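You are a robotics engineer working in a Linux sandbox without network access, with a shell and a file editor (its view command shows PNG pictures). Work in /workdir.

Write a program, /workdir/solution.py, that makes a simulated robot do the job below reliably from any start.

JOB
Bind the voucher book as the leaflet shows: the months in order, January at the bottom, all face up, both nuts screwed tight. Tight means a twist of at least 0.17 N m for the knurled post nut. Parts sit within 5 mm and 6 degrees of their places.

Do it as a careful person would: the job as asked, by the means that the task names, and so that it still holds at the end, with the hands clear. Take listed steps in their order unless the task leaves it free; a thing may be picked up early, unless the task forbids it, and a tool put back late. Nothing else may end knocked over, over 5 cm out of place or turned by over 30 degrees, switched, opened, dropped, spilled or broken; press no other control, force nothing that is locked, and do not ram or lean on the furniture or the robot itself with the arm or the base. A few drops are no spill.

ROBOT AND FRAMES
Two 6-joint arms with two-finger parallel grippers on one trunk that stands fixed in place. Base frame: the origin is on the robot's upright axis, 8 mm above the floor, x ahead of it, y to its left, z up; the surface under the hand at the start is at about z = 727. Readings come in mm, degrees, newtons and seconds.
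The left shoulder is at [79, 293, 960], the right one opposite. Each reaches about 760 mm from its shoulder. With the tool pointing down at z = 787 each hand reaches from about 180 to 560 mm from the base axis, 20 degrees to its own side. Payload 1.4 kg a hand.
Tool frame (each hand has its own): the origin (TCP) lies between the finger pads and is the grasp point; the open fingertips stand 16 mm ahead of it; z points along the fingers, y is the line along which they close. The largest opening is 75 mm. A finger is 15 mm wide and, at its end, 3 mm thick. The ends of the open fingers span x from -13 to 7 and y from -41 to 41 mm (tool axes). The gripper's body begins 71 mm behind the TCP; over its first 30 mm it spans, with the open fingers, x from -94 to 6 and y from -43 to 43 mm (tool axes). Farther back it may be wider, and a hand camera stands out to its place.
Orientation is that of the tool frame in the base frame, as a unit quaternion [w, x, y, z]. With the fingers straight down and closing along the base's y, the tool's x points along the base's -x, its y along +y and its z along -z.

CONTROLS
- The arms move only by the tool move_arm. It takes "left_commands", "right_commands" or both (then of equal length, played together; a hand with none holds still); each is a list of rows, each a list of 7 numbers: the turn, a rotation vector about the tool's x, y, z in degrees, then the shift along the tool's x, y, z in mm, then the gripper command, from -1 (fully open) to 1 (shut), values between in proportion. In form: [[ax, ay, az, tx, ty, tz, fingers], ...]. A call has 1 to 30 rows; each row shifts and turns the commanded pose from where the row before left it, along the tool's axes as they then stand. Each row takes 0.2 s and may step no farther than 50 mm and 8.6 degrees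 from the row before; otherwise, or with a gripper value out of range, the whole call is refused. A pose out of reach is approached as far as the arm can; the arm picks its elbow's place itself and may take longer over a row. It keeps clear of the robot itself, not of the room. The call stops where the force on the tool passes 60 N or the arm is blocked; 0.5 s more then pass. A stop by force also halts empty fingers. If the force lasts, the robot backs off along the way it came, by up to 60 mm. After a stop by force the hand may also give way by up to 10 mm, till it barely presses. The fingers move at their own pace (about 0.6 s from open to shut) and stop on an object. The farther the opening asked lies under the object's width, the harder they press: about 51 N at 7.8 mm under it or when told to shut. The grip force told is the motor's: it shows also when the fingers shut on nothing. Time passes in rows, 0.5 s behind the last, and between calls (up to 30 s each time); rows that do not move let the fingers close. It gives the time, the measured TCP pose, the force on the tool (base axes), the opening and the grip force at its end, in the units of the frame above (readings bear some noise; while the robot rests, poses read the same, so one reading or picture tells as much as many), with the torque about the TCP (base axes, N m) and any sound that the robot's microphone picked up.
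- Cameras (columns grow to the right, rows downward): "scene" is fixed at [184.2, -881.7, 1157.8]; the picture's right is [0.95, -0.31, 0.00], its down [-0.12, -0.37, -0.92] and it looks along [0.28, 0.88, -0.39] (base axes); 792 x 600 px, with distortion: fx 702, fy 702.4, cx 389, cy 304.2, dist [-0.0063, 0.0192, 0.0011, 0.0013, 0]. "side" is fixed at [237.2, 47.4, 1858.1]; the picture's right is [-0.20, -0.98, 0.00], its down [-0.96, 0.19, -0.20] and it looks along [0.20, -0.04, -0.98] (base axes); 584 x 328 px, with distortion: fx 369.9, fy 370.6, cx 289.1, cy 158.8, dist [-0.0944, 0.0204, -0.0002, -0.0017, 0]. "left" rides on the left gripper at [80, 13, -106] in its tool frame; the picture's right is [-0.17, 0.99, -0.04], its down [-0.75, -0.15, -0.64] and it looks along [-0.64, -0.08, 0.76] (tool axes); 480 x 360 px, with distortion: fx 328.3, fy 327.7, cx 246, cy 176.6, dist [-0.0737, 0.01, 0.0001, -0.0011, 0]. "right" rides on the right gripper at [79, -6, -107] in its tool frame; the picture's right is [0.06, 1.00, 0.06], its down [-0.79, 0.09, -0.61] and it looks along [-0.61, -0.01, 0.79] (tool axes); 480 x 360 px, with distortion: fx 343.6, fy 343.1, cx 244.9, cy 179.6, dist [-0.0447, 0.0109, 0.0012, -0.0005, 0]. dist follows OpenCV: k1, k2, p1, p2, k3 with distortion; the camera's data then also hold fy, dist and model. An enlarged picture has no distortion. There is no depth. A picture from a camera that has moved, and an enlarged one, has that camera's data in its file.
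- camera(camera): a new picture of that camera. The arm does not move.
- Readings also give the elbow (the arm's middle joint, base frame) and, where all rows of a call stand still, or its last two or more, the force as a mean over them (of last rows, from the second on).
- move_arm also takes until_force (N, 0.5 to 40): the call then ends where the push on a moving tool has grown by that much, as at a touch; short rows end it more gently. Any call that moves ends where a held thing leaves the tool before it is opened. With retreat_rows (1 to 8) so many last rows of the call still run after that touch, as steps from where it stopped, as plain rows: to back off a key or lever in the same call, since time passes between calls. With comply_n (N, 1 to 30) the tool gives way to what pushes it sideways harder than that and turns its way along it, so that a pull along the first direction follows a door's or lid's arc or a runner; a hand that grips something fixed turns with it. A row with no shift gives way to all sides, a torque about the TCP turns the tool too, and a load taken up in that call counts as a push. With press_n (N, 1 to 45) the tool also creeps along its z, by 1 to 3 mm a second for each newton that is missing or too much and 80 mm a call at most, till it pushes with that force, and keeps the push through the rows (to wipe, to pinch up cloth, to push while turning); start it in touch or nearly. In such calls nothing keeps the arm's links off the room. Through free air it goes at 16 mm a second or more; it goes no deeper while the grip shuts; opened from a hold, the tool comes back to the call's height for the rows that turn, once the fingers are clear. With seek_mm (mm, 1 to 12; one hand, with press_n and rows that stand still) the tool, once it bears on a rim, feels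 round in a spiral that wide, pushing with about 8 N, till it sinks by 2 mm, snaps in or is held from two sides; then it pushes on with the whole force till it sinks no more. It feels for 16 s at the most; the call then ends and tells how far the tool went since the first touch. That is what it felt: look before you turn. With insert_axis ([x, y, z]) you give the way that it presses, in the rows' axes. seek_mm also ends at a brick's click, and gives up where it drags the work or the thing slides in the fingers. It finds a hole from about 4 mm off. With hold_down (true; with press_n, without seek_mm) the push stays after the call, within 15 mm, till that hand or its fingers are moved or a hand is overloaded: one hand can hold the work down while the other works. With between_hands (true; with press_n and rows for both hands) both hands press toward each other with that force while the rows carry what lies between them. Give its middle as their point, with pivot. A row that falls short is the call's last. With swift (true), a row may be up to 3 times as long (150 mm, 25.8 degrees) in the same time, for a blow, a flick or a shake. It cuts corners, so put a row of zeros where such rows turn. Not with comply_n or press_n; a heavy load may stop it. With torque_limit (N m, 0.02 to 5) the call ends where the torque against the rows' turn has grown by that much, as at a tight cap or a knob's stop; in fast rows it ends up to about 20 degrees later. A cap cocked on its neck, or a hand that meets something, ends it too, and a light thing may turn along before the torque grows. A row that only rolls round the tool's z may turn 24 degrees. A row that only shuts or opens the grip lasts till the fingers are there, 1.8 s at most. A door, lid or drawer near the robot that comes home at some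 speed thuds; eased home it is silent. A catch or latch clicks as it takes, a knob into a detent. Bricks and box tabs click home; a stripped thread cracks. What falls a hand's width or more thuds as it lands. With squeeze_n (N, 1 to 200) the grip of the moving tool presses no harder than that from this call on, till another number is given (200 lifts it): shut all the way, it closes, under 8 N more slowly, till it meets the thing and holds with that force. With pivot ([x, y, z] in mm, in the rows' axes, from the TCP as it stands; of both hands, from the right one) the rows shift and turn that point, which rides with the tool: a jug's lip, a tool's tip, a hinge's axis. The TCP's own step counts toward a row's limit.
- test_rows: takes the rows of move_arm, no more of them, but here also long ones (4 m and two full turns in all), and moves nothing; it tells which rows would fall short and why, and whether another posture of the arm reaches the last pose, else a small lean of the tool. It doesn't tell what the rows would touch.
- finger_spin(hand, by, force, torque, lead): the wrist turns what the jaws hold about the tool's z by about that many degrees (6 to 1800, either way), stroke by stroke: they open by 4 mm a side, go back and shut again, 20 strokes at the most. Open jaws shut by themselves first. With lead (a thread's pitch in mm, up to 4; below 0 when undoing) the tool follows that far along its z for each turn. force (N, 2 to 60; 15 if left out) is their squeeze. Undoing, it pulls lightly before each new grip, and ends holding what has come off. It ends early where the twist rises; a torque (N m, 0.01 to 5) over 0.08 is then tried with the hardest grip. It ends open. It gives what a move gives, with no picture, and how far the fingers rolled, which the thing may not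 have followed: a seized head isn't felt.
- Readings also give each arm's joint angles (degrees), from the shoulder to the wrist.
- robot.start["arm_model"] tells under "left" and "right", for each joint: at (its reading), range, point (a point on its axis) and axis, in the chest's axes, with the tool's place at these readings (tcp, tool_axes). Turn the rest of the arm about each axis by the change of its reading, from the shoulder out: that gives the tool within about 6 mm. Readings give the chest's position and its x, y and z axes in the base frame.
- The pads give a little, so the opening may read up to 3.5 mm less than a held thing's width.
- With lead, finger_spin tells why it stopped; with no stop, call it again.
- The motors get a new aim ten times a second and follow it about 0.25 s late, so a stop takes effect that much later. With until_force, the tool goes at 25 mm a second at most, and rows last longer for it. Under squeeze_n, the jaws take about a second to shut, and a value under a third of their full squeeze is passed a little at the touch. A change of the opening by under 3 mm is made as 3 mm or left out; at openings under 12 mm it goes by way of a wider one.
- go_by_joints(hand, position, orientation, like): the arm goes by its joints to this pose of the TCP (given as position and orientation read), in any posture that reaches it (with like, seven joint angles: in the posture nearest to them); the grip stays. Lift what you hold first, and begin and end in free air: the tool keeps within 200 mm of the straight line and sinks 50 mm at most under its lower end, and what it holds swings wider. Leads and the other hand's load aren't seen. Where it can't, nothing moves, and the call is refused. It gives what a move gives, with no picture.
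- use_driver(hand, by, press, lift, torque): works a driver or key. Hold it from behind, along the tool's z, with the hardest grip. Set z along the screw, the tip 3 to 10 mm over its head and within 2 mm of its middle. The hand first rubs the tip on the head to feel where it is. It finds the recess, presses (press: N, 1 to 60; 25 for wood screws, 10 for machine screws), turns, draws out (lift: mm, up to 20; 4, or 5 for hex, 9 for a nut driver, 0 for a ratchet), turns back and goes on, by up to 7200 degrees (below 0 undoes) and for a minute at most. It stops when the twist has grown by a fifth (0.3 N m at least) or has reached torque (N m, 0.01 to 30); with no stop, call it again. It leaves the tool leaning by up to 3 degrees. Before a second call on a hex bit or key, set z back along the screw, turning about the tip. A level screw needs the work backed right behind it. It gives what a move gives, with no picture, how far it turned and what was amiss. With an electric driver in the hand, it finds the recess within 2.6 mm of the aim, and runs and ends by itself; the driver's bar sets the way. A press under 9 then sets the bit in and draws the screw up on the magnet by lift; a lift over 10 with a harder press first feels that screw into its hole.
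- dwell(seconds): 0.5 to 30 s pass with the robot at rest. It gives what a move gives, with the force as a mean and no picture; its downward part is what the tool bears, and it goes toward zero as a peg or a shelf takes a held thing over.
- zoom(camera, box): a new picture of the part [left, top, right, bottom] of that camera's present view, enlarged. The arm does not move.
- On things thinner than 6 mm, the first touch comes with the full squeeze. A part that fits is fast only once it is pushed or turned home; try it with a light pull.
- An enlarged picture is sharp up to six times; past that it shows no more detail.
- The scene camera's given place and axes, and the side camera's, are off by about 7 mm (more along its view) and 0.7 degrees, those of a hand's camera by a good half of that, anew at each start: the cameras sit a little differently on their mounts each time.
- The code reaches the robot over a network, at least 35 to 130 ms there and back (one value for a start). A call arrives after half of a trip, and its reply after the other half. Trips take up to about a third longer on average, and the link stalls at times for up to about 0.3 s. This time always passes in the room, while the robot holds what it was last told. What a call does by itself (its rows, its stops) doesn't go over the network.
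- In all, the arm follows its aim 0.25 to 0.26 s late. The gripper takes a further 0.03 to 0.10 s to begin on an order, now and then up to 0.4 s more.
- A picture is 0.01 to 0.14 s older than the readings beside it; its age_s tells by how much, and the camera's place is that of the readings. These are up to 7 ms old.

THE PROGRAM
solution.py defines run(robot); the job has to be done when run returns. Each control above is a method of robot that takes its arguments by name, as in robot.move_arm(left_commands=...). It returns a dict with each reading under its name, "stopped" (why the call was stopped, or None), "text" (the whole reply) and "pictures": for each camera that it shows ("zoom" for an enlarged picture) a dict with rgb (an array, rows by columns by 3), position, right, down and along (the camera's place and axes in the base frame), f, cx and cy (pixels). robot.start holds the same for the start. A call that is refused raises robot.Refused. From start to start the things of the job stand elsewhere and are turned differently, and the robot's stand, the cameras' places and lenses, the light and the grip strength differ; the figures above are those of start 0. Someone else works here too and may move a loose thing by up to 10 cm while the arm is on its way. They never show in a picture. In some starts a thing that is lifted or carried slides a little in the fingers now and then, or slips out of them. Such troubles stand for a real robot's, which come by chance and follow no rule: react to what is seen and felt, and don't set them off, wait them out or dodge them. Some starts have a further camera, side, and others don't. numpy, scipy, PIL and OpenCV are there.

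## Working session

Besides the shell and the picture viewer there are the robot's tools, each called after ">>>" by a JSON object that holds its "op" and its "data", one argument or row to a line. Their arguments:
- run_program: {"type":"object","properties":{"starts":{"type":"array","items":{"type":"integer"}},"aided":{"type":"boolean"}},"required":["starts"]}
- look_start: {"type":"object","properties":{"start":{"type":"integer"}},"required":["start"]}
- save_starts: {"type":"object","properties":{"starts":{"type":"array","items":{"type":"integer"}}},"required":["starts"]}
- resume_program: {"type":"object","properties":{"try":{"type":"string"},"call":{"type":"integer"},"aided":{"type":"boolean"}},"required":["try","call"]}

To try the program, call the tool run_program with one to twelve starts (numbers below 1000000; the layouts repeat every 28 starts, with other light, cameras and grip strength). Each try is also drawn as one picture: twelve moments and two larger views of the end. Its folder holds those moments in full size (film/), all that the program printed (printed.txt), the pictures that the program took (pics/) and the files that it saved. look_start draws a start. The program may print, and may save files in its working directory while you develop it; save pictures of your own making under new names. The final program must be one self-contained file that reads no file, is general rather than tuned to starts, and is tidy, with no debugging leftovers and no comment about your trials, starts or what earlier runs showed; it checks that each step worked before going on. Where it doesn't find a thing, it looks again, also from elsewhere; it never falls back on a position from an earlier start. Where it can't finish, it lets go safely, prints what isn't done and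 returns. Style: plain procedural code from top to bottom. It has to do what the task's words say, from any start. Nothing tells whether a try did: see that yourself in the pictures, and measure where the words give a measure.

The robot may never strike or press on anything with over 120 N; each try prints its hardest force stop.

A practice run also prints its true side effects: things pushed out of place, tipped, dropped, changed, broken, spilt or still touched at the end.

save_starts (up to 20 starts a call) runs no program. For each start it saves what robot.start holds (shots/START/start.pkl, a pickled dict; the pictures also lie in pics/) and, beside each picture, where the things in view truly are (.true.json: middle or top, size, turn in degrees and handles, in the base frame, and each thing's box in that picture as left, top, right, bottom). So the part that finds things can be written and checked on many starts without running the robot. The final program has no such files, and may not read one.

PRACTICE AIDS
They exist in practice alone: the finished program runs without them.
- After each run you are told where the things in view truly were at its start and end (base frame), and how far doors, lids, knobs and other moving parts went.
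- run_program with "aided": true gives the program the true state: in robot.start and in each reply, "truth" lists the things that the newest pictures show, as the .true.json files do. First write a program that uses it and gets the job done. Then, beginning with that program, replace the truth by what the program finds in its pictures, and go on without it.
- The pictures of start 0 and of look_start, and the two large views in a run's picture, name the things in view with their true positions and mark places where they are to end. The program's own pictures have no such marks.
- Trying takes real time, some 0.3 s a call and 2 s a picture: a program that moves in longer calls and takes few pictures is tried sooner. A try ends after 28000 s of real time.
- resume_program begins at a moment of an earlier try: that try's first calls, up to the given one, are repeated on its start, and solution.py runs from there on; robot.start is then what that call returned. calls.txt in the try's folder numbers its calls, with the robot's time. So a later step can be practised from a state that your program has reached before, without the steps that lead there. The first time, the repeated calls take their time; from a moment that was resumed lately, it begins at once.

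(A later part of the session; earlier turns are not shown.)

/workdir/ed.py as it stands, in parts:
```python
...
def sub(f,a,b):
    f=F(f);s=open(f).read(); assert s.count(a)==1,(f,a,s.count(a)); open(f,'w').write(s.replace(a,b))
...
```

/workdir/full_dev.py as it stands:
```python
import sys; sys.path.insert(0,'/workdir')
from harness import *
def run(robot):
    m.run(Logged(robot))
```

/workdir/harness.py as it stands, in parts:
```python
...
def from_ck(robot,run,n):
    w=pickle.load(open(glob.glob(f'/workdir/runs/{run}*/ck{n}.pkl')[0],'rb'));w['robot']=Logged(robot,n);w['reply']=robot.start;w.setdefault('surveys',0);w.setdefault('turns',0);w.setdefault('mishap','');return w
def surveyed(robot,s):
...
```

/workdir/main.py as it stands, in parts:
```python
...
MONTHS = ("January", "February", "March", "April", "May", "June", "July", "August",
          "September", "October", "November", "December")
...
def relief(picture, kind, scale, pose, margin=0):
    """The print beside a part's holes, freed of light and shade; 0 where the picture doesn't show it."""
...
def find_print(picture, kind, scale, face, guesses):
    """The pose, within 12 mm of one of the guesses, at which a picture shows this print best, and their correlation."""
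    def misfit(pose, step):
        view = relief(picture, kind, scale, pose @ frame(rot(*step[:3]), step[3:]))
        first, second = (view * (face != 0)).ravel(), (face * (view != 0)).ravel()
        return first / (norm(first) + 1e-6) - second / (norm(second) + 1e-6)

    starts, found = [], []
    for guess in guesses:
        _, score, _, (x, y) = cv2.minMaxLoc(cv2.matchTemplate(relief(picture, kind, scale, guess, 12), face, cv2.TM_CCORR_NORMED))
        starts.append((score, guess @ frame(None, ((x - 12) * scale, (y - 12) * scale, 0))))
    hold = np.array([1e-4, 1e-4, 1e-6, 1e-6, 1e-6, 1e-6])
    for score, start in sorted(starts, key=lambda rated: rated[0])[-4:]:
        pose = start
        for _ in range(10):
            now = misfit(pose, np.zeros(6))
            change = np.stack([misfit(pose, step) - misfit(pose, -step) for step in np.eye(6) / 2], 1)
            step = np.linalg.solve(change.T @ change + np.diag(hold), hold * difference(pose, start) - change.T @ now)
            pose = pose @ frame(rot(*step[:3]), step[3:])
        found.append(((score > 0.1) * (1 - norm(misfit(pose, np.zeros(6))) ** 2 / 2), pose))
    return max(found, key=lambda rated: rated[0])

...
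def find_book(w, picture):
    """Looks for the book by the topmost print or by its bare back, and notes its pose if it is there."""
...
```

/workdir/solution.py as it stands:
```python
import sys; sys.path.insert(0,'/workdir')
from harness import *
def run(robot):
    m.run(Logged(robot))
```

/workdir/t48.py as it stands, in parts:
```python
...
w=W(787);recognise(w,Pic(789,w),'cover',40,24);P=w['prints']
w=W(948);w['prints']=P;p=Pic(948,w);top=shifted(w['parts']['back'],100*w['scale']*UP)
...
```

```bash
cd /workdir && cat t48.py ed.py; df -h /workdir | tail -1; du -sh runs; free -m; nproc
```

```text
from dev import *
from m import *
def W(n):
    w=pickle.load(open(f'{d}/ck{n}.pkl','rb'));w.setdefault('prints',{});return w
def Pic(n,w): return fat(pickle.load(open(f'{d}/p/{n}.pkl','rb')),w)
d='runs/042_start3'
w=W(787);recognise(w,Pic(789,w),'cover',40,24);P=w['prints']
w=W(948);w['prints']=P;p=Pic(948,w);top=shifted(w['parts']['back'],100*w['scale']*UP)
sc,pose=find_print(p,'cover',w['scale'],P['cover'],[top]);print(sc,difference(top,pose))
v=relief(p,'cover',w['scale'],top)
mont([draw(p,[('cover',w['scale'],top,(0,255,0))],2),cv2.resize(np.clip(128+np.dstack([np.vstack([P['cover'],v])]*3)*150,0,255).astype(np.uint8),(960,720))],'v/a.jpg',2,500)
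import re
def sub(f,a,b):
    f=F(f);s=open(f).read(); assert s.count(a)==1,(f,a,s.count(a)); open(f,'w').write(s.replace(a,b))
def F(f):
    import glob
    return glob.glob(f'/workdir/src/{f}_*.py')[0] if len(f)==1 else f
def func(f,name,new):
    f=F(f);s=open(f).read(); i=s.index(f'\ndef {name}(')+1; mm=re.search(r'\n\n\n(?=\S)',s[i:]); j=i+mm.start() if mm else len(s.rstrip('\n'))
    open(f,'w').write(s[:i]+new.strip('\n')+s[j:] if new else s[:i]+s[j+3:])
/dev/vda        252G  4.3G   77G   6% /
2.9G	runs
               total        used        free      shared  buff/cache   available
Mem:            3984         358        3531          13         327        3626
Swap:              0           0           0
2
```

```bash
cd /workdir && python - <<'E'
from ed import *
sub('c','''        _, score, _, (x, y) = cv2.minMaxLoc(cv2.matchTemplate(relief(picture, kind, scale, guess, 12), face, cv2.TM_CCORR_NORMED))
''','''        view = relief(picture, kind, scale, guess, 12)
        shown = cv2.matchTemplate(np.float32(view != 0), face ** 2, cv2.TM_CCORR) / np.sum(face ** 2)
        scores = cv2.matchTemplate(view, face, cv2.TM_CCORR_NORMED) / np.sqrt(np.maximum(shown, 0.4))
        _, score, _, (x, y) = cv2.minMaxLoc(scores)
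''')
sub('/workdir/harness.py',"w.setdefault('mishap','');","w.setdefault('mishap','');w.setdefault('prints',{});")
E
cat >> t48.py <<'E'
print(find_book(w,p))
E
python t48.py; cat t47.py; python t47.py | tail -50
```

```text
SEEN cover 0.9 [ 0.68  0.51  0.52 -0.77  0.96 -1.37]
0.96765333 [-1.53 -3.9   0.31 -1.09  0.06 -0.  ]
BOOK 0.73 [ -1.04  -4.77   0.14 -23.49  26.47  27.01]
False
from dev import *
from m import *
def W(n):
    w=pickle.load(open(f'{d}/ck{n}.pkl','rb'));w.setdefault('prints',{});return w
def Pic(n,w): return fat(pickle.load(open(f'{d}/p/{n}.pkl','rb')),w)
d='runs/042_start2'
for n in (76,79,87,95,109,118):
    w=W(72);print(n,recognise(w,Pic(n,w),'back',40,24));w=W(72);print(find_book(w,Pic(n,w)))
d='runs/042_start0'
w=W(549);recognise(w,Pic(551,w),'August',40,24);P=w['prints']
for n in (579,581):
    w=W(577);w['prints']=P;t=time.time();print(n,recognise(w,Pic(n,w),'August',40,24),recognise(w,Pic(n,w),'August',130),time.time()-t)
d='runs/042_start3'
w=W(787);recognise(w,Pic(789,w),'cover',40,24);P=w['prints']
for n in (826,828,864,896,899):
    w=W(826);w['prints']=P;print(n,recognise(w,Pic(n,w),'cover',40,24),in_place(w,'cover'))
w=W(948);w['prints']=P;print(find_book(w,Pic(948,w)))
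w=W(948);w['bound'].pop();w['parts']['bar']=seat(w,'bar',-15);print(recognise(w,Pic(948,w),'bar',14,6),in_place(w,'bar'))
SEEN back 0.96 [-1.56  0.05 -0.1  -0.03 -0.78 -1.21]
True
SEEN back 0.98 [-1.56  0.05 -0.16 -0.48 -0.69 -2.46]
79 True
SEEN back 0.98 [-1.56  0.05 -0.16 -0.48 -0.69 -2.46]
True
SEEN back 0.97 [-1.56  0.05 -0.14  0.08 -0.86 -2.32]
87 True
SEEN back 0.97 [-1.56  0.05 -0.14  0.08 -0.86 -2.32]
True
SEEN back 0.98 [-1.55  0.07  1.01 -0.2  -3.33 -2.2 ]
95 True
SEEN back 0.98 [-1.55  0.07  1.   -0.2  -3.33 -2.2 ]
True
SEEN back 0.82 [-1.55  0.07  1.07 -2.69 -2.75 -1.26]
109 True
SEEN back 0.82 [-1.55  0.07  1.07 -2.69 -2.75 -1.25]
True
SEEN back 0.84 [-1.55  0.06  0.76  2.13 -2.68 -1.02]
118 True
SEEN back 0.84 [-1.55  0.06  0.76  2.13 -2.68 -1.02]
True
SEEN August 1.0 [ 0.24  0.31 -5.87 -3.62  5.1  -2.29]
PRINT August 0.39 [-7.53 -3.95 -1.2  -2.07  4.46 65.87]
PRINT August 0.39 [-7.53 -3.95 -1.2  -2.07  4.46 65.87]
579 False False 10.477094650268555
PRINT August 0.39 [-13.65  -3.83  -1.12  -3.84   3.87  64.54]
PRINT August 0.39 [-13.65  -3.83  -1.12  -3.84   3.87  64.54]
581 False False 9.163935899734497
SEEN cover 0.9 [ 0.68  0.51  0.52 -0.77  0.96 -1.37]
PRINT cover 0.99 [-0.13 -0.82 -0.68  1.45 -0.99 -1.89]
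HEIGHTS [-2.54 -1.4 ]
826 True True
PRINT cover 0.99 [-0.47 -0.46 -0.74  2.02 -1.51 -2.61]
HEIGHTS [-3.13 -2.49]
828 True True
PRINT cover 1.0 [ 0.18 -1.08 -0.5   0.01  0.73 -2.35]
HEIGHTS [-3.09 -1.59]
864 True True
PRINT cover 0.99 [-0.07 -0.26 -0.21  0.4  -0.6  -2.32]
HEIGHTS [-2.57 -2.22]
896 True True
PRINT cover 0.99 [-0.14 -1.57 -0.8   0.75 -1.72 -3.11]
HEIGHTS [-4.31 -2.12]
899 True True
BOOK 0.73 [ -1.04  -4.77   0.14 -23.49  26.47  27.01]
False
SEEN bar 0.9 [-0.   -0.06  0.01  0.32 -0.42  0.06]
HEIGHTS [0.2  0.28]
True True
```

```bash
cd /workdir && cat >> t48.py <<'E'
scale=w['scale'];face=P['cover']
print(w['bound'],list(P))
E
python t48.py
```

```text
SEEN cover 0.9 [ 0.68  0.51  0.52 -0.77  0.96 -1.37]
0.96765333 [-1.53 -3.9   0.31 -1.09  0.06 -0.  ]
BOOK 0.73 [ -1.04  -4.77   0.14 -23.49  26.47  27.01]
False
['January', 'February', 'March', 'April', 'May', 'June', 'July', 'August', 'September', 'October', 'November', 'December', 'cover', 'bar'] ['cover']
```

```bash
cd /workdir && cat >> t48.py <<'E'
for n in MONTHS: P[n]=P['cover']
print(find_book(w,p))
E
python t48.py | tail -2; python - <<'E'
from ed import *
sub('c','''        view = relief(picture, kind, scale, guess, 12)
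        shown = cv2.matchTemplate(np.float32(view != 0), face ** 2, cv2.TM_CCORR) / np.sum(face ** 2)
        scores = cv2.matchTemplate(view, face, cv2.TM_CCORR_NORMED) / np.sqrt(np.maximum(shown, 0.4))
        _, score, _, (x, y) = cv2.minMaxLoc(scores)
''','''        _, score, _, (x, y) = cv2.minMaxLoc(cv2.matchTemplate(relief(picture, kind, scale, guess, 12), face, cv2.TM_CCORR_NORMED))
''')
E
python t48.py | tail -2; python dev.py; cp full_dev.py solution.py; mkdir -p bak && cp -r src bak/src_043
```

```text
BOOK 0.97 [-1.49 -1.66  0.07 -0.91 -0.07 -1.  ]
True
BOOK 0.97 [-1.58 -1.65  0.07 -0.91 -0.07 -1.01]
True
```

>>> {"op": "run_program", "data": {
  "starts": [1,2,4,5,6,8,9,10]
}}

```text
start 1: the program ran to its end; ended at 1624 s after 975 calls; force stops 0; side effects: none; picture: runs/043_start1/film.png
truly, at the start (base frame, mm): voucher book back middle [502.0, 35.0, 793.0], turned -94.0 degrees; january receipt bundle middle [533.0, -154.0, 738.0], turned -98.0 degrees; february receipt bundle middle [728.0, 327.0, 738.0], turned -80.0 degrees; march receipt bundle middle [355.0, -328.0, 738.0], turned -104.0 degrees; april receipt bundle middle [506.0, 204.0, 738.0], turned -95.0 degrees; may receipt bundle middle [681.0, -341.0, 738.0], turned -92.0 degrees; june receipt bundle middle [391.0, 409.0, 738.0], turned -82.0 degrees; july receipt bundle middle [364.0, -155.0, 738.0], turned -120.0 degrees; august receipt bundle middle [635.0, 264.0, 738.0], turned -88.0 degrees; september receipt bundle middle [387.0, 150.0, 738.0], turned -71.0 degrees; october receipt bundle middle [537.0, -350.0, 738.0], turned -118.0 degrees; november receipt bundle middle [572.0, 439.0, 738.0], turned -96.0 degrees; december receipt bundle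 middle [632.0, -151.0, 738.0], turned -73.0 degrees; voucher book cover middle [602.0, 45.0, 747.0], turned -97.0 degrees; clamp bar middle [663.0, 38.0, 749.0], turned -99.0 degrees; knurled post nut middle [426.0, 35.0, 741.0], turned -114.0 degrees
truly, at the end (base frame, mm): voucher book back middle [300.0, 53.0, 793.0], turned -107.0 degrees; january receipt bundle middle [304.0, 54.0, 744.0], turned -107.0 degrees; february receipt bundle middle [304.0, 54.0, 752.0], turned -107.0 degrees; march receipt bundle middle [304.0, 51.0, 760.0], turned -107.0 degrees; april receipt bundle middle [303.0, 54.0, 767.0], turned -107.0 degrees; may receipt bundle middle [304.0, 54.0, 775.0], turned -107.0 degrees; june receipt bundle middle [304.0, 52.0, 782.0], turned -107.0 degrees; july receipt bundle middle [303.0, 55.0, 790.0], turned -107.0 degrees; august receipt bundle middle [304.0, 53.0, 797.0], turned -107.0 degrees; september receipt bundle middle [303.0, 51.0, 805.0], turned -107.0 degrees; october receipt bundle middle [303.0, 54.0, 812.0], turned -107.0 degrees; november receipt bundle middle [304.0, 54.0, 820.0], turned -107.0 degrees; december receipt bundle middle [304.0, 51.0, 828.0], turned -107.0 degrees; voucher book cover middle [301.0, 54.0, 833.0], turned -107.0 degrees; clamp bar middle [317.0, 50.0, 839.0], turned -107.0 degrees; knurled post nut middle [328.0, 87.0, 849.0], turned 17.0 degrees
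The book is bound and both nuts are tight.

start 2: the program ran to its end; ended at 1377 s after 865 calls; force stops 0; side effects: none; picture: runs/043_start2/film.png
truly, at the start (base frame, mm): voucher book back middle [509.0, 62.0, 805.0], turned -91.0 degrees; january receipt bundle middle [538.0, -152.0, 747.0], turned -91.0 degrees; february receipt bundle middle [673.0, 382.0, 747.0], turned -90.0 degrees; march receipt bundle middle [413.0, -368.0, 747.0], turned -120.0 degrees; april receipt bundle middle [549.0, 230.0, 747.0], turned -97.0 degrees; may receipt bundle middle [660.0, -347.0, 747.0], turned -127.0 degrees; june receipt bundle middle [397.0, 393.0, 747.0], turned -103.0 degrees; july receipt bundle middle [360.0, -107.0, 747.0], turned -100.0 degrees; august receipt bundle middle [656.0, 219.0, 747.0], turned -86.0 degrees; september receipt bundle middle [397.0, 217.0, 747.0], turned -104.0 degrees; october receipt bundle middle [528.0, -321.0, 747.0], turned -94.0 degrees; november receipt bundle middle [547.0, 421.0, 747.0], turned -61.0 degrees; december receipt bundle middle [642.0, -164.0, 747.0], turned -109.0 degrees; voucher book cover middle [618.0, 17.0, 756.0], turned -116.0 degrees; clamp bar middle [683.0, 1.0, 758.0], turned -100.0 degrees; knurled post nut middle [418.0, 30.0, 750.0], turned -75.0 degrees
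truly, at the end (base frame, mm): voucher book back middle [287.0, 51.0, 805.0], turned -123.0 degrees; january receipt bundle middle [289.0, 53.0, 754.0], turned -124.0 degrees; february receipt bundle middle [290.0, 53.0, 762.0], turned -124.0 degrees; march receipt bundle middle [290.0, 50.0, 770.0], turned -124.0 degrees; april receipt bundle middle [287.0, 52.0, 778.0], turned -124.0 degrees; may receipt bundle middle [289.0, 52.0, 786.0], turned -124.0 degrees; june receipt bundle middle [289.0, 49.0, 794.0], turned -124.0 degrees; july receipt bundle middle [288.0, 53.0, 802.0], turned -124.0 degrees; august receipt bundle middle [289.0, 53.0, 810.0], turned -124.0 degrees; september receipt bundle middle [289.0, 49.0, 818.0], turned -124.0 degrees; october receipt bundle middle [288.0, 52.0, 825.0], turned -124.0 degrees; november receipt bundle middle [290.0, 52.0, 833.0], turned -124.0 degrees; december receipt bundle middle [289.0, 49.0, 841.0], turned -124.0 degrees; voucher book cover middle [288.0, 54.0, 847.0], turned -124.0 degrees; clamp bar middle [303.0, 44.0, 853.0], turned -123.0 degrees; knurled post nut middle [325.0, 77.0, 864.0], turned -49.0 degrees
Not done: not bound are second nut. Last mishap: the nut isn't between the fingers.

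start 4: the program ran to its end; ended at 1538 s after 957 calls; force stops 0; side effects: none; picture: runs/043_start4/film.png
truly, at the start (base frame, mm): voucher book back middle [481.0, 113.0, 799.0], turned -87.0 degrees; january receipt bundle middle [549.0, -80.0, 746.0], turned -85.0 degrees; february receipt bundle middle [705.0, 427.0, 746.0], turned -109.0 degrees; march receipt bundle middle [355.0, -225.0, 746.0], turned -52.0 degrees; april receipt bundle middle [517.0, 306.0, 746.0], turned -85.0 degrees; may receipt bundle middle [667.0, -248.0, 746.0], turned -87.0 degrees; june receipt bundle middle [368.0, 431.0, 746.0], turned -82.0 degrees; july receipt bundle middle [463.0, -100.0, 746.0], turned -76.0 degrees; august receipt bundle middle [609.0, 296.0, 746.0], turned -82.0 degrees; september receipt bundle middle [401.0, 282.0, 746.0], turned -85.0 degrees; october receipt bundle middle [553.0, -268.0, 746.0], turned -102.0 degrees; november receipt bundle middle [473.0, 478.0, 746.0], turned -87.0 degrees; december receipt bundle middle [649.0, -86.0, 746.0], turned -73.0 degrees; voucher book cover middle [604.0, 118.0, 756.0], turned -90.0 degrees; clamp bar middle [646.0, 166.0, 758.0], turned -79.0 degrees; knurled post nut middle [390.0, 95.0, 748.0], turned -108.0 degrees
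truly, at the end (base frame, mm): voucher book back middle [304.0, 182.0, 799.0], turned -109.0 degrees; january receipt bundle middle [307.0, 182.0, 752.0], turned -109.0 degrees; february receipt bundle middle [308.0, 184.0, 760.0], turned -109.0 degrees; march receipt bundle middle [308.0, 179.0, 767.0], turned -109.0 degrees; april receipt bundle middle [307.0, 183.0, 774.0], turned -109.0 degrees; may receipt bundle middle [307.0, 182.0, 782.0], turned -109.0 degrees; june receipt bundle middle [308.0, 180.0, 789.0], turned -109.0 degrees; july receipt bundle middle [307.0, 183.0, 797.0], turned -109.0 degrees; august receipt bundle middle [307.0, 182.0, 804.0], turned -109.0 degrees; september receipt bundle middle [308.0, 180.0, 811.0], turned -109.0 degrees; october receipt bundle middle [306.0, 183.0, 819.0], turned -109.0 degrees; november receipt bundle middle [308.0, 183.0, 826.0], turned -109.0 degrees; december receipt bundle middle [307.0, 180.0, 834.0], turned -109.0 degrees; voucher book cover middle [305.0, 184.0, 839.0], turned -109.0 degrees; clamp bar middle [320.0, 179.0, 845.0], turned -109.0 degrees; knurled post nut middle [333.0, 214.0, 855.0], turned -70.0 degrees
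The book is bound and both nuts are tight.

start 5: the program ran to its end; ended at 1670 s after 1010 calls; force stops 0; side effects: none; picture: runs/043_start5/film.png
truly, at the start (base frame, mm): voucher book back middle [467.0, 197.0, 803.0], turned -85.0 degrees; january receipt bundle middle [557.0, 25.0, 746.0], turned -74.0 degrees; february receipt bundle middle [509.0, 590.0, 746.0], turned -74.0 degrees; march receipt bundle middle [484.0, -212.0, 746.0], turned -92.0 degrees; april receipt bundle middle [480.0, 417.0, 746.0], turned -75.0 degrees; may receipt bundle middle [731.0, -124.0, 746.0], turned -61.0 degrees; june receipt bundle middle [313.0, 536.0, 746.0], turned -84.0 degrees; july receipt bundle middle [380.0, -21.0, 746.0], turned -61.0 degrees; august receipt bundle middle [582.0, 366.0, 746.0], turned -77.0 degrees; september receipt bundle middle [292.0, 307.0, 746.0], turned -44.0 degrees; october receipt bundle middle [618.0, -162.0, 746.0], turned -99.0 degrees; november receipt bundle middle [414.0, 587.0, 746.0], turned -76.0 degrees; december receipt bundle middle [654.0, 29.0, 746.0], turned -72.0 degrees; voucher book cover middle [601.0, 174.0, 755.0], turned -77.0 degrees; clamp bar middle [657.0, 196.0, 757.0], turned -70.0 degrees; knurled post nut middle [369.0, 211.0, 749.0], turned -88.0 degrees
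truly, at the end (base frame, mm): voucher book back middle [307.0, 106.0, 803.0], turned -124.0 degrees; january receipt bundle middle [306.0, 107.0, 753.0], turned -123.0 degrees; february receipt bundle middle [308.0, 108.0, 760.0], turned -124.0 degrees; march receipt bundle middle [309.0, 107.0, 768.0], turned -124.0 degrees; april receipt bundle middle [306.0, 108.0, 776.0], turned -124.0 degrees; may receipt bundle middle [308.0, 109.0, 784.0], turned -124.0 degrees; june receipt bundle middle [309.0, 107.0, 792.0], turned -124.0 degrees; july receipt bundle middle [306.0, 108.0, 800.0], turned -124.0 degrees; august receipt bundle middle [308.0, 109.0, 808.0], turned -124.0 degrees; september receipt bundle middle [309.0, 106.0, 815.0], turned -124.0 degrees; october receipt bundle middle [305.0, 108.0, 823.0], turned -124.0 degrees; november receipt bundle middle [308.0, 109.0, 831.0], turned -124.0 degrees; december receipt bundle middle [308.0, 107.0, 839.0], turned -124.0 degrees; voucher book cover middle [309.0, 108.0, 845.0], turned -124.0 degrees; clamp bar middle [324.0, 98.0, 851.0], turned -124.0 degrees; knurled post nut middle [301.0, 65.0, 862.0], turned 98.0 degrees
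The book is bound and both nuts are tight.

start 6: the program ran to its end; ended at 1797 s after 1114 calls; force stops 0; side effects: none; picture: runs/043_start6/film.png
truly, at the start (base frame, mm): voucher book back middle [500.0, -22.0, 799.0], turned -89.0 degrees; january receipt bundle middle [527.0, -197.0, 739.0], turned -97.0 degrees; february receipt bundle middle [793.0, 213.0, 739.0], turned -130.0 degrees; march receipt bundle middle [295.0, -359.0, 739.0], turned -73.0 degrees; april receipt bundle middle [565.0, 158.0, 739.0], turned -97.0 degrees; may receipt bundle middle [536.0, -427.0, 739.0], turned -102.0 degrees; june receipt bundle middle [441.0, 349.0, 739.0], turned -87.0 degrees; july receipt bundle middle [347.0, -181.0, 739.0], turned -94.0 degrees; august receipt bundle middle [667.0, 170.0, 739.0], turned -97.0 degrees; september receipt bundle middle [423.0, 175.0, 739.0], turned -99.0 degrees; october receipt bundle middle [423.0, -394.0, 739.0], turned -114.0 degrees; november receipt bundle middle [668.0, 340.0, 739.0], turned -89.0 degrees; december receipt bundle middle [617.0, -222.0, 739.0], turned -90.0 degrees; voucher book cover middle [639.0, -16.0, 748.0], turned -107.0 degrees; clamp bar middle [704.0, -38.0, 750.0], turned -110.0 degrees; knurled post nut middle [419.0, 52.0, 742.0], turned -91.0 degrees
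truly, at the end (base frame, mm): voucher book back middle [342.0, 216.0, 799.0], turned -113.0 degrees; january receipt bundle middle [346.0, 217.0, 747.0], turned -113.0 degrees; february receipt bundle middle [346.0, 217.0, 755.0], turned -113.0 degrees; march receipt bundle middle [347.0, 215.0, 763.0], turned -113.0 degrees; april receipt bundle middle [346.0, 218.0, 771.0], turned -113.0 degrees; may receipt bundle middle [346.0, 217.0, 780.0], turned -112.0 degrees; june receipt bundle middle [345.0, 214.0, 788.0], turned -114.0 degrees; july receipt bundle middle [345.0, 217.0, 796.0], turned -113.0 degrees; august receipt bundle middle [346.0, 216.0, 805.0], turned -113.0 degrees; september receipt bundle middle [345.0, 214.0, 813.0], turned -113.0 degrees; october receipt bundle middle [345.0, 217.0, 821.0], turned -113.0 degrees; november receipt bundle middle [346.0, 216.0, 829.0], turned -113.0 degrees; december receipt bundle middle [345.0, 213.0, 838.0], turned -113.0 degrees; voucher book cover middle [342.0, 218.0, 844.0], turned -113.0 degrees; clamp bar middle [360.0, 210.0, 850.0], turned -113.0 degrees; knurled post nut middle [376.0, 250.0, 862.0], turned 23.0 degrees
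Not done: not bound are second nut. Last mishap: the nut isn't between the fingers.

start 8: the program ran to its end; ended at 1844 s after 1108 calls; force stops 0; side effects: none; picture: runs/043_start8/film.png
truly, at the start (base frame, mm): voucher book back middle [483.0, 30.0, 806.0], turned -86.0 degrees; january receipt bundle middle [526.0, -161.0, 745.0], turned -91.0 degrees; february receipt bundle middle [738.0, 377.0, 745.0], turned -65.0 degrees; march receipt bundle middle [307.0, -323.0, 745.0], turned -62.0 degrees; april receipt bundle middle [519.0, 211.0, 745.0], turned -92.0 degrees; may receipt bundle middle [638.0, -341.0, 745.0], turned -65.0 degrees; june receipt bundle middle [359.0, 398.0, 745.0], turned -95.0 degrees; july receipt bundle middle [388.0, -159.0, 745.0], turned -85.0 degrees; august receipt bundle middle [650.0, 213.0, 745.0], turned -103.0 degrees; september receipt bundle middle [387.0, 219.0, 745.0], turned -107.0 degrees; october receipt bundle middle [480.0, -373.0, 745.0], turned -97.0 degrees; november receipt bundle middle [514.0, 419.0, 745.0], turned -74.0 degrees; december receipt bundle middle [637.0, -141.0, 745.0], turned -96.0 degrees; voucher book cover middle [589.0, 22.0, 754.0], turned 87.0 degrees; clamp bar middle [654.0, 20.0, 756.0], turned -96.0 degrees; knurled post nut middle [374.0, 21.0, 748.0], turned -88.0 degrees
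truly, at the end (base frame, mm): voucher book back middle [312.0, 46.0, 806.0], turned -125.0 degrees; january receipt bundle middle [313.0, 47.0, 752.0], turned -124.0 degrees; february receipt bundle middle [315.0, 47.0, 761.0], turned -124.0 degrees; march receipt bundle middle [315.0, 44.0, 769.0], turned -124.0 degrees; april receipt bundle middle [314.0, 47.0, 778.0], turned -124.0 degrees; may receipt bundle middle [315.0, 46.0, 786.0], turned -124.0 degrees; june receipt bundle middle [315.0, 43.0, 794.0], turned -124.0 degrees; july receipt bundle middle [314.0, 46.0, 803.0], turned -124.0 degrees; august receipt bundle middle [315.0, 46.0, 811.0], turned -125.0 degrees; september receipt bundle middle [315.0, 43.0, 819.0], turned -124.0 degrees; october receipt bundle middle [314.0, 46.0, 828.0], turned -124.0 degrees; november receipt bundle middle [315.0, 46.0, 836.0], turned -124.0 degrees; december receipt bundle middle [315.0, 43.0, 845.0], turned -124.0 degrees; voucher book cover middle [313.0, 48.0, 851.0], turned -124.0 degrees; clamp bar middle [329.0, 37.0, 857.0], turned -124.0 degrees; knurled post nut middle [305.0, 3.0, 869.0], turned 82.0 degrees
Not done: the first nut may be loose. Last mishap: the nut isn't between the fingers.

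start 9: the program did not end by itself; ended at 89 s after 71 calls; force stops 0; side effects: none; picture: runs/043_start9/film.png
truly, at the start (base frame, mm): voucher book back middle [514.0, 120.0, 797.0], turned -69.0 degrees; january receipt bundle middle [585.0, -68.0, 741.0], turned -87.0 degrees; february receipt bundle middle [664.0, 489.0, 741.0], turned -91.0 degrees; march receipt bundle middle [471.0, -252.0, 741.0], turned -80.0 degrees; april receipt bundle middle [535.0, 290.0, 741.0], turned -97.0 degrees; may receipt bundle middle [748.0, -226.0, 741.0], turned -65.0 degrees; june receipt bundle middle [315.0, 420.0, 741.0], turned -83.0 degrees; july receipt bundle middle [411.0, -61.0, 741.0], turned -113.0 degrees; august receipt bundle middle [661.0, 303.0, 741.0], turned -89.0 degrees; september receipt bundle middle [431.0, 294.0, 741.0], turned -92.0 degrees; october receipt bundle middle [618.0, -271.0, 741.0], turned -69.0 degrees; november receipt bundle middle [445.0, 466.0, 741.0], turned -81.0 degrees; december receipt bundle middle [684.0, -57.0, 741.0], turned -81.0 degrees; voucher book cover middle [623.0, 115.0, 751.0], turned 120.0 degrees; clamp bar middle [676.0, 158.0, 753.0], turned 114.0 degrees; knurled post nut middle [409.0, 189.0, 744.0], turned -109.0 degrees
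truly, at the end (base frame, mm): voucher book back middle [514.0, 120.0, 797.0], turned -69.0 degrees; january receipt bundle middle [585.0, -68.0, 741.0], turned -87.0 degrees; february receipt bundle middle [664.0, 489.0, 741.0], turned -91.0 degrees; march receipt bundle middle [471.0, -252.0, 741.0], turned -80.0 degrees; april receipt bundle middle [535.0, 290.0, 741.0], turned -97.0 degrees; may receipt bundle middle [748.0, -226.0, 741.0], turned -65.0 degrees; june receipt bundle middle [315.0, 420.0, 741.0], turned -83.0 degrees; july receipt bundle middle [411.0, -61.0, 741.0], turned -113.0 degrees; august receipt bundle middle [661.0, 303.0, 741.0], turned -89.0 degrees; september receipt bundle middle [431.0, 294.0, 741.0], turned -92.0 degrees; october receipt bundle middle [618.0, -271.0, 741.0], turned -69.0 degrees; november receipt bundle middle [445.0, 466.0, 741.0], turned -81.0 degrees; december receipt bundle middle [684.0, -57.0, 741.0], turned -81.0 degrees; voucher book cover middle [623.0, 115.0, 751.0], turned 120.0 degrees; clamp bar middle [676.0, 158.0, 753.0], turned 114.0 degrees; knurled post nut middle [409.0, 189.0, 744.0], turned -109.0 degrees

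start 10: the program did not end by itself; ended at 101 s after 72 calls; force stops 0; side effects: none; picture: runs/043_start10/film.png
truly, at the start (base frame, mm): voucher book back middle [511.0, 96.0, 790.0], turned -88.0 degrees; january receipt bundle middle [552.0, -117.0, 732.0], turned -83.0 degrees; february receipt bundle middle [673.0, 467.0, 732.0], turned -106.0 degrees; march receipt bundle middle [386.0, -296.0, 732.0], turned -60.0 degrees; april receipt bundle middle [521.0, 298.0, 732.0], turned -92.0 degrees; may receipt bundle middle [697.0, -277.0, 732.0], turned -93.0 degrees; june receipt bundle middle [399.0, 452.0, 732.0], turned -85.0 degrees; july receipt bundle middle [417.0, -112.0, 732.0], turned -63.0 degrees; august receipt bundle middle [642.0, 262.0, 732.0], turned -92.0 degrees; september receipt bundle middle [381.0, 181.0, 732.0], turned -54.0 degrees; october receipt bundle middle [571.0, -324.0, 732.0], turned -118.0 degrees; november receipt bundle middle [550.0, 473.0, 732.0], turned -105.0 degrees; december receipt bundle middle [657.0, -86.0, 732.0], turned -69.0 degrees; voucher book cover middle [610.0, 90.0, 741.0], turned 91.0 degrees; clamp bar middle [676.0, 85.0, 743.0], turned 77.0 degrees; knurled post nut middle [380.0, 88.0, 735.0], turned -111.0 degrees
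truly, at the end (base frame, mm): voucher book back middle [511.0, 96.0, 790.0], turned -88.0 degrees; january receipt bundle middle [552.0, -117.0, 732.0], turned -83.0 degrees; february receipt bundle middle [673.0, 467.0, 732.0], turned -106.0 degrees; march receipt bundle middle [386.0, -296.0, 732.0], turned -60.0 degrees; april receipt bundle middle [521.0, 298.0, 732.0], turned -92.0 degrees; may receipt bundle middle [697.0, -277.0, 732.0], turned -93.0 degrees; june receipt bundle middle [399.0, 452.0, 732.0], turned -85.0 degrees; july receipt bundle middle [417.0, -112.0, 732.0], turned -63.0 degrees; august receipt bundle middle [642.0, 262.0, 732.0], turned -92.0 degrees; september receipt bundle middle [381.0, 181.0, 732.0], turned -54.0 degrees; october receipt bundle middle [571.0, -324.0, 732.0], turned -118.0 degrees; november receipt bundle middle [550.0, 473.0, 732.0], turned -105.0 degrees; december receipt bundle middle [657.0, -86.0, 732.0], turned -69.0 degrees; voucher book cover middle [610.0, 90.0, 741.0], turned 91.0 degrees; clamp bar middle [676.0, 85.0, 743.0], turned 77.0 degrees; knurled post nut middle [380.0, 88.0, 735.0], turned -111.0 degrees
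```

```bash
cd /workdir; cat runs/043_start9/printed.txt | tail -5; dmesg 2>/dev/null | tail -5; for s in 2 6 8; do echo == $s; ./S 043_start$s | tail -75 | head -60; done
```

```text
== 2
NUT 0.87 [-0.04 0.21 -0.17] [0.36 -0.67 2.71]
GAP 0.8
NUT 0.88 [0.15 0.1 -0.12] [0.29 -0.92 3.6 ]
GAP 0.2
NUT 0.91 [-0.22 -0.27 0.28] [0.71 -1.39 2.63]
GAP -0.1
NUT 0.9 [-0.06 0.08 -0.09] [0.62 -1.18 3.59]
GAP -0.7
 #737 t=1282.5 move_arm l n=10 {'swift': True, 'squeeze_n': 25, 'torque_limit': 0.12} p=[328.0, 89.7, 878.9] F=[2.3, -2.7, 2.6] M=[0.15, -0.06, -0.24] gap=23.8 grip=24.7 
NUT 0.9 [-0.27 -1.08 -0.23] [-0.83 -1.71 3.93]
TWIST 0.52 14
CK 748 ('second nut',) 3949
SEEN second nut 0.88 [0. -0. 0. -1.22 2.26 -2.06]
STEP second nut bind left
GRIP second nut left 24.0 25.5 [-1.66 0.69 -1.13] 0.0
NUT 0.93 [1.62 -0.87 1.71] [-1.84 0.07 2.4 ]
NUT 0.99 [1.63 1.54 0.96] [-2.23 0.17 3.15]
TIP [-2.88 -0.48 0. ] 0.46
OVER [0.13 0.49 4.52]
DOWN [-0.63 -0.64 -3.41] 6.7
PULL 1.2 -7.7 [-4.02 -5.04 0.11]
NUT 0.42 [0.13 -1.03 -4.46] [-0.66 0.86 8.14]
MISHAP the nut isn't between the fingers
CK 777 ('second nut',) 4357
NUT 0.48 [-2.03 2.16 -2.96] [-0.23 5.16 30.94]
MISHAP the nut isn't between the fingers
CK 782 ('second nut',) 4359
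NUT 0.46 [1.32 0.45 -1.4 ] [-0.56 -0.02 28.13]
MISHAP the nut isn't between the fingers
CK 787 ('second nut',) 4362
NUT 0.48 [-3.71 2.77 -3.11] [1.83 6.03 30.58]
MISHAP the nut isn't between the fingers
CK 792 ('second nut',) 4365
NUT 0.44 [0.93 2.11 3.62] [-3.65 -0.65 24.43]
MISHAP the nut isn't between the fingers
CK 797 ('second nut',) 4368
NUT 0.46 [1.51 2.2 3.98] [-3.48 0.68 23.81]
MISHAP the nut isn't between the fingers
CK 802 ('second nut',) 4371
NUT 0.44 [-1.97 2.39 -2.53] [0.72 1.7 29.93]
MISHAP the nut isn't between the fingers
CK 807 ('second nut',) 4374
NUT 0.46 [2.95 3.31 2.18] [-3.98 1.39 26.34]
MISHAP the nut isn't between the fingers
CK 812 ('second nut',) 4376
NUT 0.46 [3.4 3.26 2.03] [-4.07 1.71 24.37]
MISHAP the nut isn't between the fingers
CK 817 ('second nut',) 4379
NUT 0.48 [-4.43 2.28 -1.3 ] [3.14 4.26 25.94]
MISHAP the nut isn't between the fingers
CK 822 ('second nut',) 4382
NUT 0.45 [2.26 2.48 2.17] [-3.45 0.64 24.44]
MISHAP the nut isn't between the fingers
CK 827 ('second nut',) 4385
NUT 0.46 [1.11 2.42 3.13] [-3.14 -1.05 23.29]
MISHAP the nut isn't between the fingers
CK 832 ('second nut',) 4388
NUT 0.44 [3.83 3.97 0.33] [-4.58 0.61 27.25]
MISHAP the nut isn't between the fingers
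CK 837 ('second nut',) 4391
== 6
NUT 0.85 [1.23 -1.08 0.28] [-1.43 -1.84 5.1 ]
GAP -1.4
NUT 0.91 [1.43 -0.78 0.29] [-1.62 -2.64 5. ]
GAP -1.8
NUT 0.87 [0.87 -0.63 -0.42] [-1.75 -2.02 5.49]
GAP -2.5
NUT 0.85 [0.92 -0.77 -0.26] [-1.65 -2.47 4.23]
GAP -3.2
 #982 t=1689.7 move_arm l n=10 {'swift': True, 'squeeze_n': 25, 'torque_limit': 0.12} p=[377.5, 257.9, 874.2] F=[3.1, -0.1, 2.9] M=[0.05, 0.05, -0.11] gap=24.8 grip=20.7 
NUT 0.86 [0.7 -1.36 -0.23] [1.63 -1.82 5.02]
TWIST 0.47 28
CK 996 ('second nut',) 3857
SEEN second nut 0.89 [-0. -0. -0. -1.02 -0.75 0.04]
STEP second nut bind left
GRIP second nut left 23.7 26.8 [1.44 -0.65 -0.13] 0.0
NUT 0.9 [-1.02 0.88 3.06] [1.33 0.24 0.43]
NUT 0.99 [-0.5 -0.7 2.82] [0.83 0.21 0.66]
TIP [0.8 -3.04 0. ] 0.45
OVER [0.42 -0.04 4.6 ]
DOWN [0.3 0.63 -6.22] 7.9
PULL 1.8 -7.9 [-0.48 -0.12 0.3 ]
NUT 0.34 [-3.46 6.03 -4.3 ] [-4.63 7.23 8.41]
MISHAP the nut isn't between the fingers
CK 1026 ('second nut',) 4123
NUT 0.4 [-2.88 3.64 -0.05] [-2.7 4.41 26.84]
MISHAP the nut isn't between the fingers
CK 1031 ('second nut',) 4126
NUT 0.38 [-5.88 -3.75 3.38] [5.94 3.54 23.27]
MISHAP the nut isn't between the fingers
CK 1036 ('second nut',) 4130
NUT 0.4 [-5.28 -1.27 -1.67] [4.01 4.69 29.65]
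MISHAP the nut isn't between the fingers
CK 1041 ('second nut',) 4133
NUT 0.37 [5.96 2.4 -4.01] [-3.93 -4.49 31.41]
MISHAP the nut isn't between the fingers
CK 1046 ('second nut',) 4137
NUT 0.37 [-2.45 4.56 -2.99] [-3.34 3.84 30.67]
MISHAP the nut isn't between the fingers
CK 1051 ('second nut',) 4140
NUT 0.36 [6.48 3.5 -5.88] [-5.8 -4.8 33.16]
MISHAP the nut isn't between the fingers
CK 1056 ('second nut',) 4143
NUT 0.39 [-5.96 -3.8 2.51] [6.14 4.24 25.69]
MISHAP the nut isn't between the fingers
CK 1061 ('second nut',) 4146
NUT 0.38 [-3.43 3.16 -0.41] [-2.12 2.92 26.85]
MISHAP the nut isn't between the fingers
CK 1066 ('second nut',) 4150
NUT 0.38 [-3.16 4.07 -2.3 ] [-3.2 3.47 29.11]
MISHAP the nut isn't between the fingers
CK 1071 ('second nut',) 4153
NUT 0.36 [-5.76 -3.31 2.8 ] [5.79 3.37 25.42]
MISHAP the nut isn't between the fingers
CK 1076 ('second nut',) 4157
NUT 0.38 [-2.66 4.61 -3.7 ] [-3.16 5.18 30.68]
MISHAP the nut isn't between the fingers
CK 1081 ('second nut',) 4160
NUT 0.37 [-2.79 4.05 -1.88] [-2.57 4.96 30.65]
MISHAP the nut isn't between the fingers
CK 1086 ('second nut',) 4163
== 8
GAP 1.1
NUT 0.94 [0.58 -0.58 0.21] [-1.43 -3.35 4.24]
GAP 0.7
NUT 0.94 [0.7 -0.17 0.36] [-1.51 -3.39 3.53]
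GAP 0.4
NUT 0.94 [0.28 -0.15 -0.55] [-1.39 -4.9 5.62]
GAP -0.4
 #948 t=1629.9 move_arm l n=10 {'swift': True, 'squeeze_n': 25, 'torque_limit': 0.12} p=[349.0, 67.0, 888.3] F=[2.7, -0.9, 3.0] M=[0.05, -0.04, -0.15] gap=25.0 grip=25.2 
NUT 0.89 [0.17 -1.23 -0.13] [0.22 -2.82 5.31]
TWIST 0.49 21
CK 961 ('second nut',) 3160
SEEN second nut 0.96 [0. 0. -0. 5.78 -1.98 -3.23]
STEP second nut carry left
GRIP second nut left 24.0 25.6 [1.17 0.94 3.07] 0.42
CK 972 ('second nut',) 3176
SEEN second nut 0.92 [-0. 0. 15.05 -7.34 0.33 1.99]
STEP second nut bind left
GRIP second nut left 23.4 24.1 [-0.62 -0.81 -1.22] 0.0
NUT 0.98 [0.16 2.04 -0.7 ] [2.04 0.17 3.97]
NUT 0.99 [-1.5 -1.07 -1. ] [1.84 0.15 4.25]
TIP [6.4 7.52 0. ] 0.23
BOOK 0.99 [-0.07 -0.4 -18.95 -8.2 -1.58 -2.57]
CK 994 ('second nut',) 3208
SEEN second nut 1.0 [-0. 0. -135.2 -0.52 -5.15 1.43]
STEP second nut bind left
GRIP second nut left 24.0 24.8 [0.81 -0.28 -0.81] 0.0
NUT 0.96 [-1.2 -2.48 -0.16] [-2.75 0.22 3.41]
NUT 0.99 [1.88 1.71 0.27] [-2.54 0.14 3. ]
TIP [0.16 0.16 0. ] 0.45
OVER [0.18 0.36 4.52]
DOWN [-1.24 -0.79 3.59] 9.1
PULL 1.3 -6.1 [-4.24 -5.28 4.29]
NUT 0.9 [-6.18 -9. 3.92] [8.23 -2.04 1.34]
GAP 7.2
NUT 0.9 [-2.79 -3.72 0.88] [2.44 -1.44 3.6 ]
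GAP 7.1
NUT 0.86 [0.42 -2.95 1.01] [-0.63 -2.01 4.82]
GAP 7.1
NUT 0.85 [0.3 -1.6 0.46] [-1.17 -0.68 4.58]
GAP 6.8
NUT 0.84 [0.2 -0.71 0.47] [-1.01 0.15 5.97]
GAP 6.5
NUT 0.86 [0.41 -0.95 0.12] [-1.01 0.09 6.24]
GAP 6.1
NUT 0.83 [-0.04 -0.68 0.16] [-1.08 -0.01 5.58]
GAP 5.6
NUT 0.85 [0.85 -0.87 0.36] [-2.69 -0.48 5.11]
GAP 5.3
NUT 0.87 [1.08 -0.99 -0.44] [-1.78 0.71 6.4 ]
GAP 4.5
NUT 0.85 [0.08 -0.6 0.01] [-2.22 1.45 6.73]
GAP 4.0
NUT 0.89 [0.39 -0.62 -0.05] [-1.34 1.35 6.2 ]
GAP 3.4
NUT 0.89 [0.16 -0.38 0.12] [-1.17 1.67 5.63]
GAP 3.0
 #1068 t=1811.1 move_arm l n=10 {'swift': True, 'squeeze_n': 25, 'torque_limit': 0.12} p=[291.1, -19.5, 887.0] F=[-1.7, 4.0, 0.0] M=[0.02, 0.06, -0.16] gap=25.3 grip=22.0
NUT 0.89 [0.09 -0.32 -0.46] [-1.34 -0.71 5.04]
TWIST 0.5 14
CK 1080 ('first nut',) 4961
```

```bash
cd /workdir && ./P 043_start2 748-790 4 400; ./L 043_start2 | sed -n '/^CK 748/,/^CK 787/p'
```

```text
CK 748 ('second nut',) 3949
 #749 t=1294.8 l n=9 p=[431.8, 99.7, 822.0] F=[-3.3, 2.4, -0.2]  gap=74.8 grip=0.0 
SEEN second nut 0.88 [ 0. -0. 0. -1.22 2.26 -2.06]
STEP second nut bind left
 #751 t=1295.8 l n=2 p=[431.5, 100.0, 795.2] F=[0.2, 0.2, 1.0]  gap=39.7 grip=0.2 
 #752 t=1296.6 l n=1 p=[430.7, 100.3, 779.3] F=[0.1, 0.1, 1.8]  gap=39.7 grip=0.0 
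 #753 t=1297.7 l n=3 p=[430.0, 101.1, 762.7] F=[0.1, 0.2, 1.0]  gap=39.7 grip=0.2 
 #754 t=1299.9 l n=3 {'squeeze_n': 25} p=[430.0, 101.1, 761.6] F=[-0.11, 0.04, 0.67]  gap=23.8 grip=25.5 
GRIP second nut left 24.0 25.5 [-1.66 0.69 -1.13] 0.0
 #755 t=1301.2 l n=3 p=[431.0, 101.2, 791.1] F=[-2.1, 1.6, -0.7]  gap=23.8 grip=26.5 
NUT 0.93 [ 1.62 -0.87 1.71] [-1.84 0.07 2.4 ]
 #758 t=1305.5 l n=18 p=[287.8, 25.4, 903.7] F=[1.8, -0.8, -0.1]  gap=23.8 grip=25.9 
 #759 t=1306.7 l n=3 p=[290.2, 21.9, 913.9] F=[-0.9, 1.2, -1.2]  gap=23.8 grip=25.7 
NUT 0.99 [1.63 1.54 0.96] [-2.23 0.17 3.15]
TIP [-2.88 -0.48 0. ] 0.46
 #763 t=1307.6 l n=1 p=[286.1, 20.0, 903.0] F=[-1.0, 1.3, 0.5]  gap=23.8 grip=25.7 
 #764 t=1308.3 l n=1 p=[284.8, 20.0, 894.9] F=[0.7, -1.2, 1.2]  gap=23.8 grip=25.5 
 #765 t=1309.1 l n=1 p=[285.0, 19.7, 891.5] F=[-0.6, 0.7, 0.9]  gap=23.8 grip=25.4 
 #766 t=1309.8 l n=1 p=[285.0, 20.0, 889.2] F=[0.9, -0.4, 0.0]  gap=23.8 grip=25.5 
OVER [0.13 0.49 4.52]
 #767 t=1314.0 l n=18 p=[284.7, 19.0, 881.5] F=[1.3, -1.3, 2.8]  gap=23.8 grip=25.7 
 #768 t=1314.8 l n=1 p=[284.3, 18.8, 881.3] F=[3.6, -2.5, 6.7]  gap=23.8 grip=25.5 
DOWN [-0.63 -0.64 -3.41] 6.7
 #769 t=1318.5 l n=15 {'swift': True} p=[288.7, 25.5, 880.5] F=[1.8, -1.9, 3.0]  gap=23.8 grip=25.8 
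 #770 t=1319.9 l n=4 p=[285.8, 20.8, 883.9] F=[-0.4, 1.9, -7.7]  gap=23.8 grip=25.3 
PULL 1.2 -7.7 [-4.02 -5.04 0.11]
 #771 t=1321.0 l n=3 p=[286.0, 19.4, 881.5] F=[-0.5, 0.0, -2.8]  gap=23.8 grip=25.2 
 #772 t=1322.4 l n=3 p=[285.9, 20.7, 880.6] F=[1.33, -2.26, -0.56]  gap=39.7 grip=0.1 
 #773 t=1325.0 l n=10 {'swift': True} p=[286.7, 18.8, 883.1] F=[1.6, -2.2, 0.5]  gap=39.7 grip=0.1 
NUT 0.42 [ 0.13 -1.03 -4.46] [-0.66 0.86 8.14]
MISHAP the nut isn't between the fingers
 #776 t=1326.3 l n=2 p=[287.9, 18.8, 915.2] F=[0.1, -0.3, -2.1]  gap=39.7 grip=0.1 
 #777 t=1327.0 r n=1 p=[284.1, -413.3, 974.1] F=[0.04, 0.1, -0.18]  gap=0.0 grip=34.1 
CK 777 ('second nut',) 4357
 #778 t=1327.8 l n=1 p=[287.8, 18.9, 907.2] F=[0.7, 0.1, 0.6]  gap=39.7 grip=0.0 
NUT 0.48 [-2.03 2.16 -2.96] [-0.23 5.16 30.94]
MISHAP the nut isn't between the fingers
 #781 t=1328.8 l n=1 p=[287.9, 19.0, 914.9] F=[0.1, 0.1, -1.1]  gap=39.7 grip=0.1 
 #782 t=1329.5 r n=1 p=[284.1, -413.3, 974.1] F=[-0.01, 0.41, -0.06]  gap=0.0 grip=33.9 
CK 782 ('second nut',) 4359
 #783 t=1330.3 l n=1 p=[287.5, 20.8, 906.1] F=[1.4, -1.2, 0.8]  gap=39.7 grip=0.1 
NUT 0.46 [ 1.32 0.45 -1.4 ] [-0.56 -0.02 28.13]
MISHAP the nut isn't between the fingers
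 #786 t=1331.3 l n=1 p=[288.6, 20.4, 915.9] F=[-0.4, -0.7, -1.6]  gap=39.7 grip=0.0 
 #787 t=1332.0 r n=1 p=[284.1, -413.3, 974.1] F=[0.1, 0.38, -0.11]  gap=0.0 grip=34.4 
CK 787 ('second nut',) 4362
```

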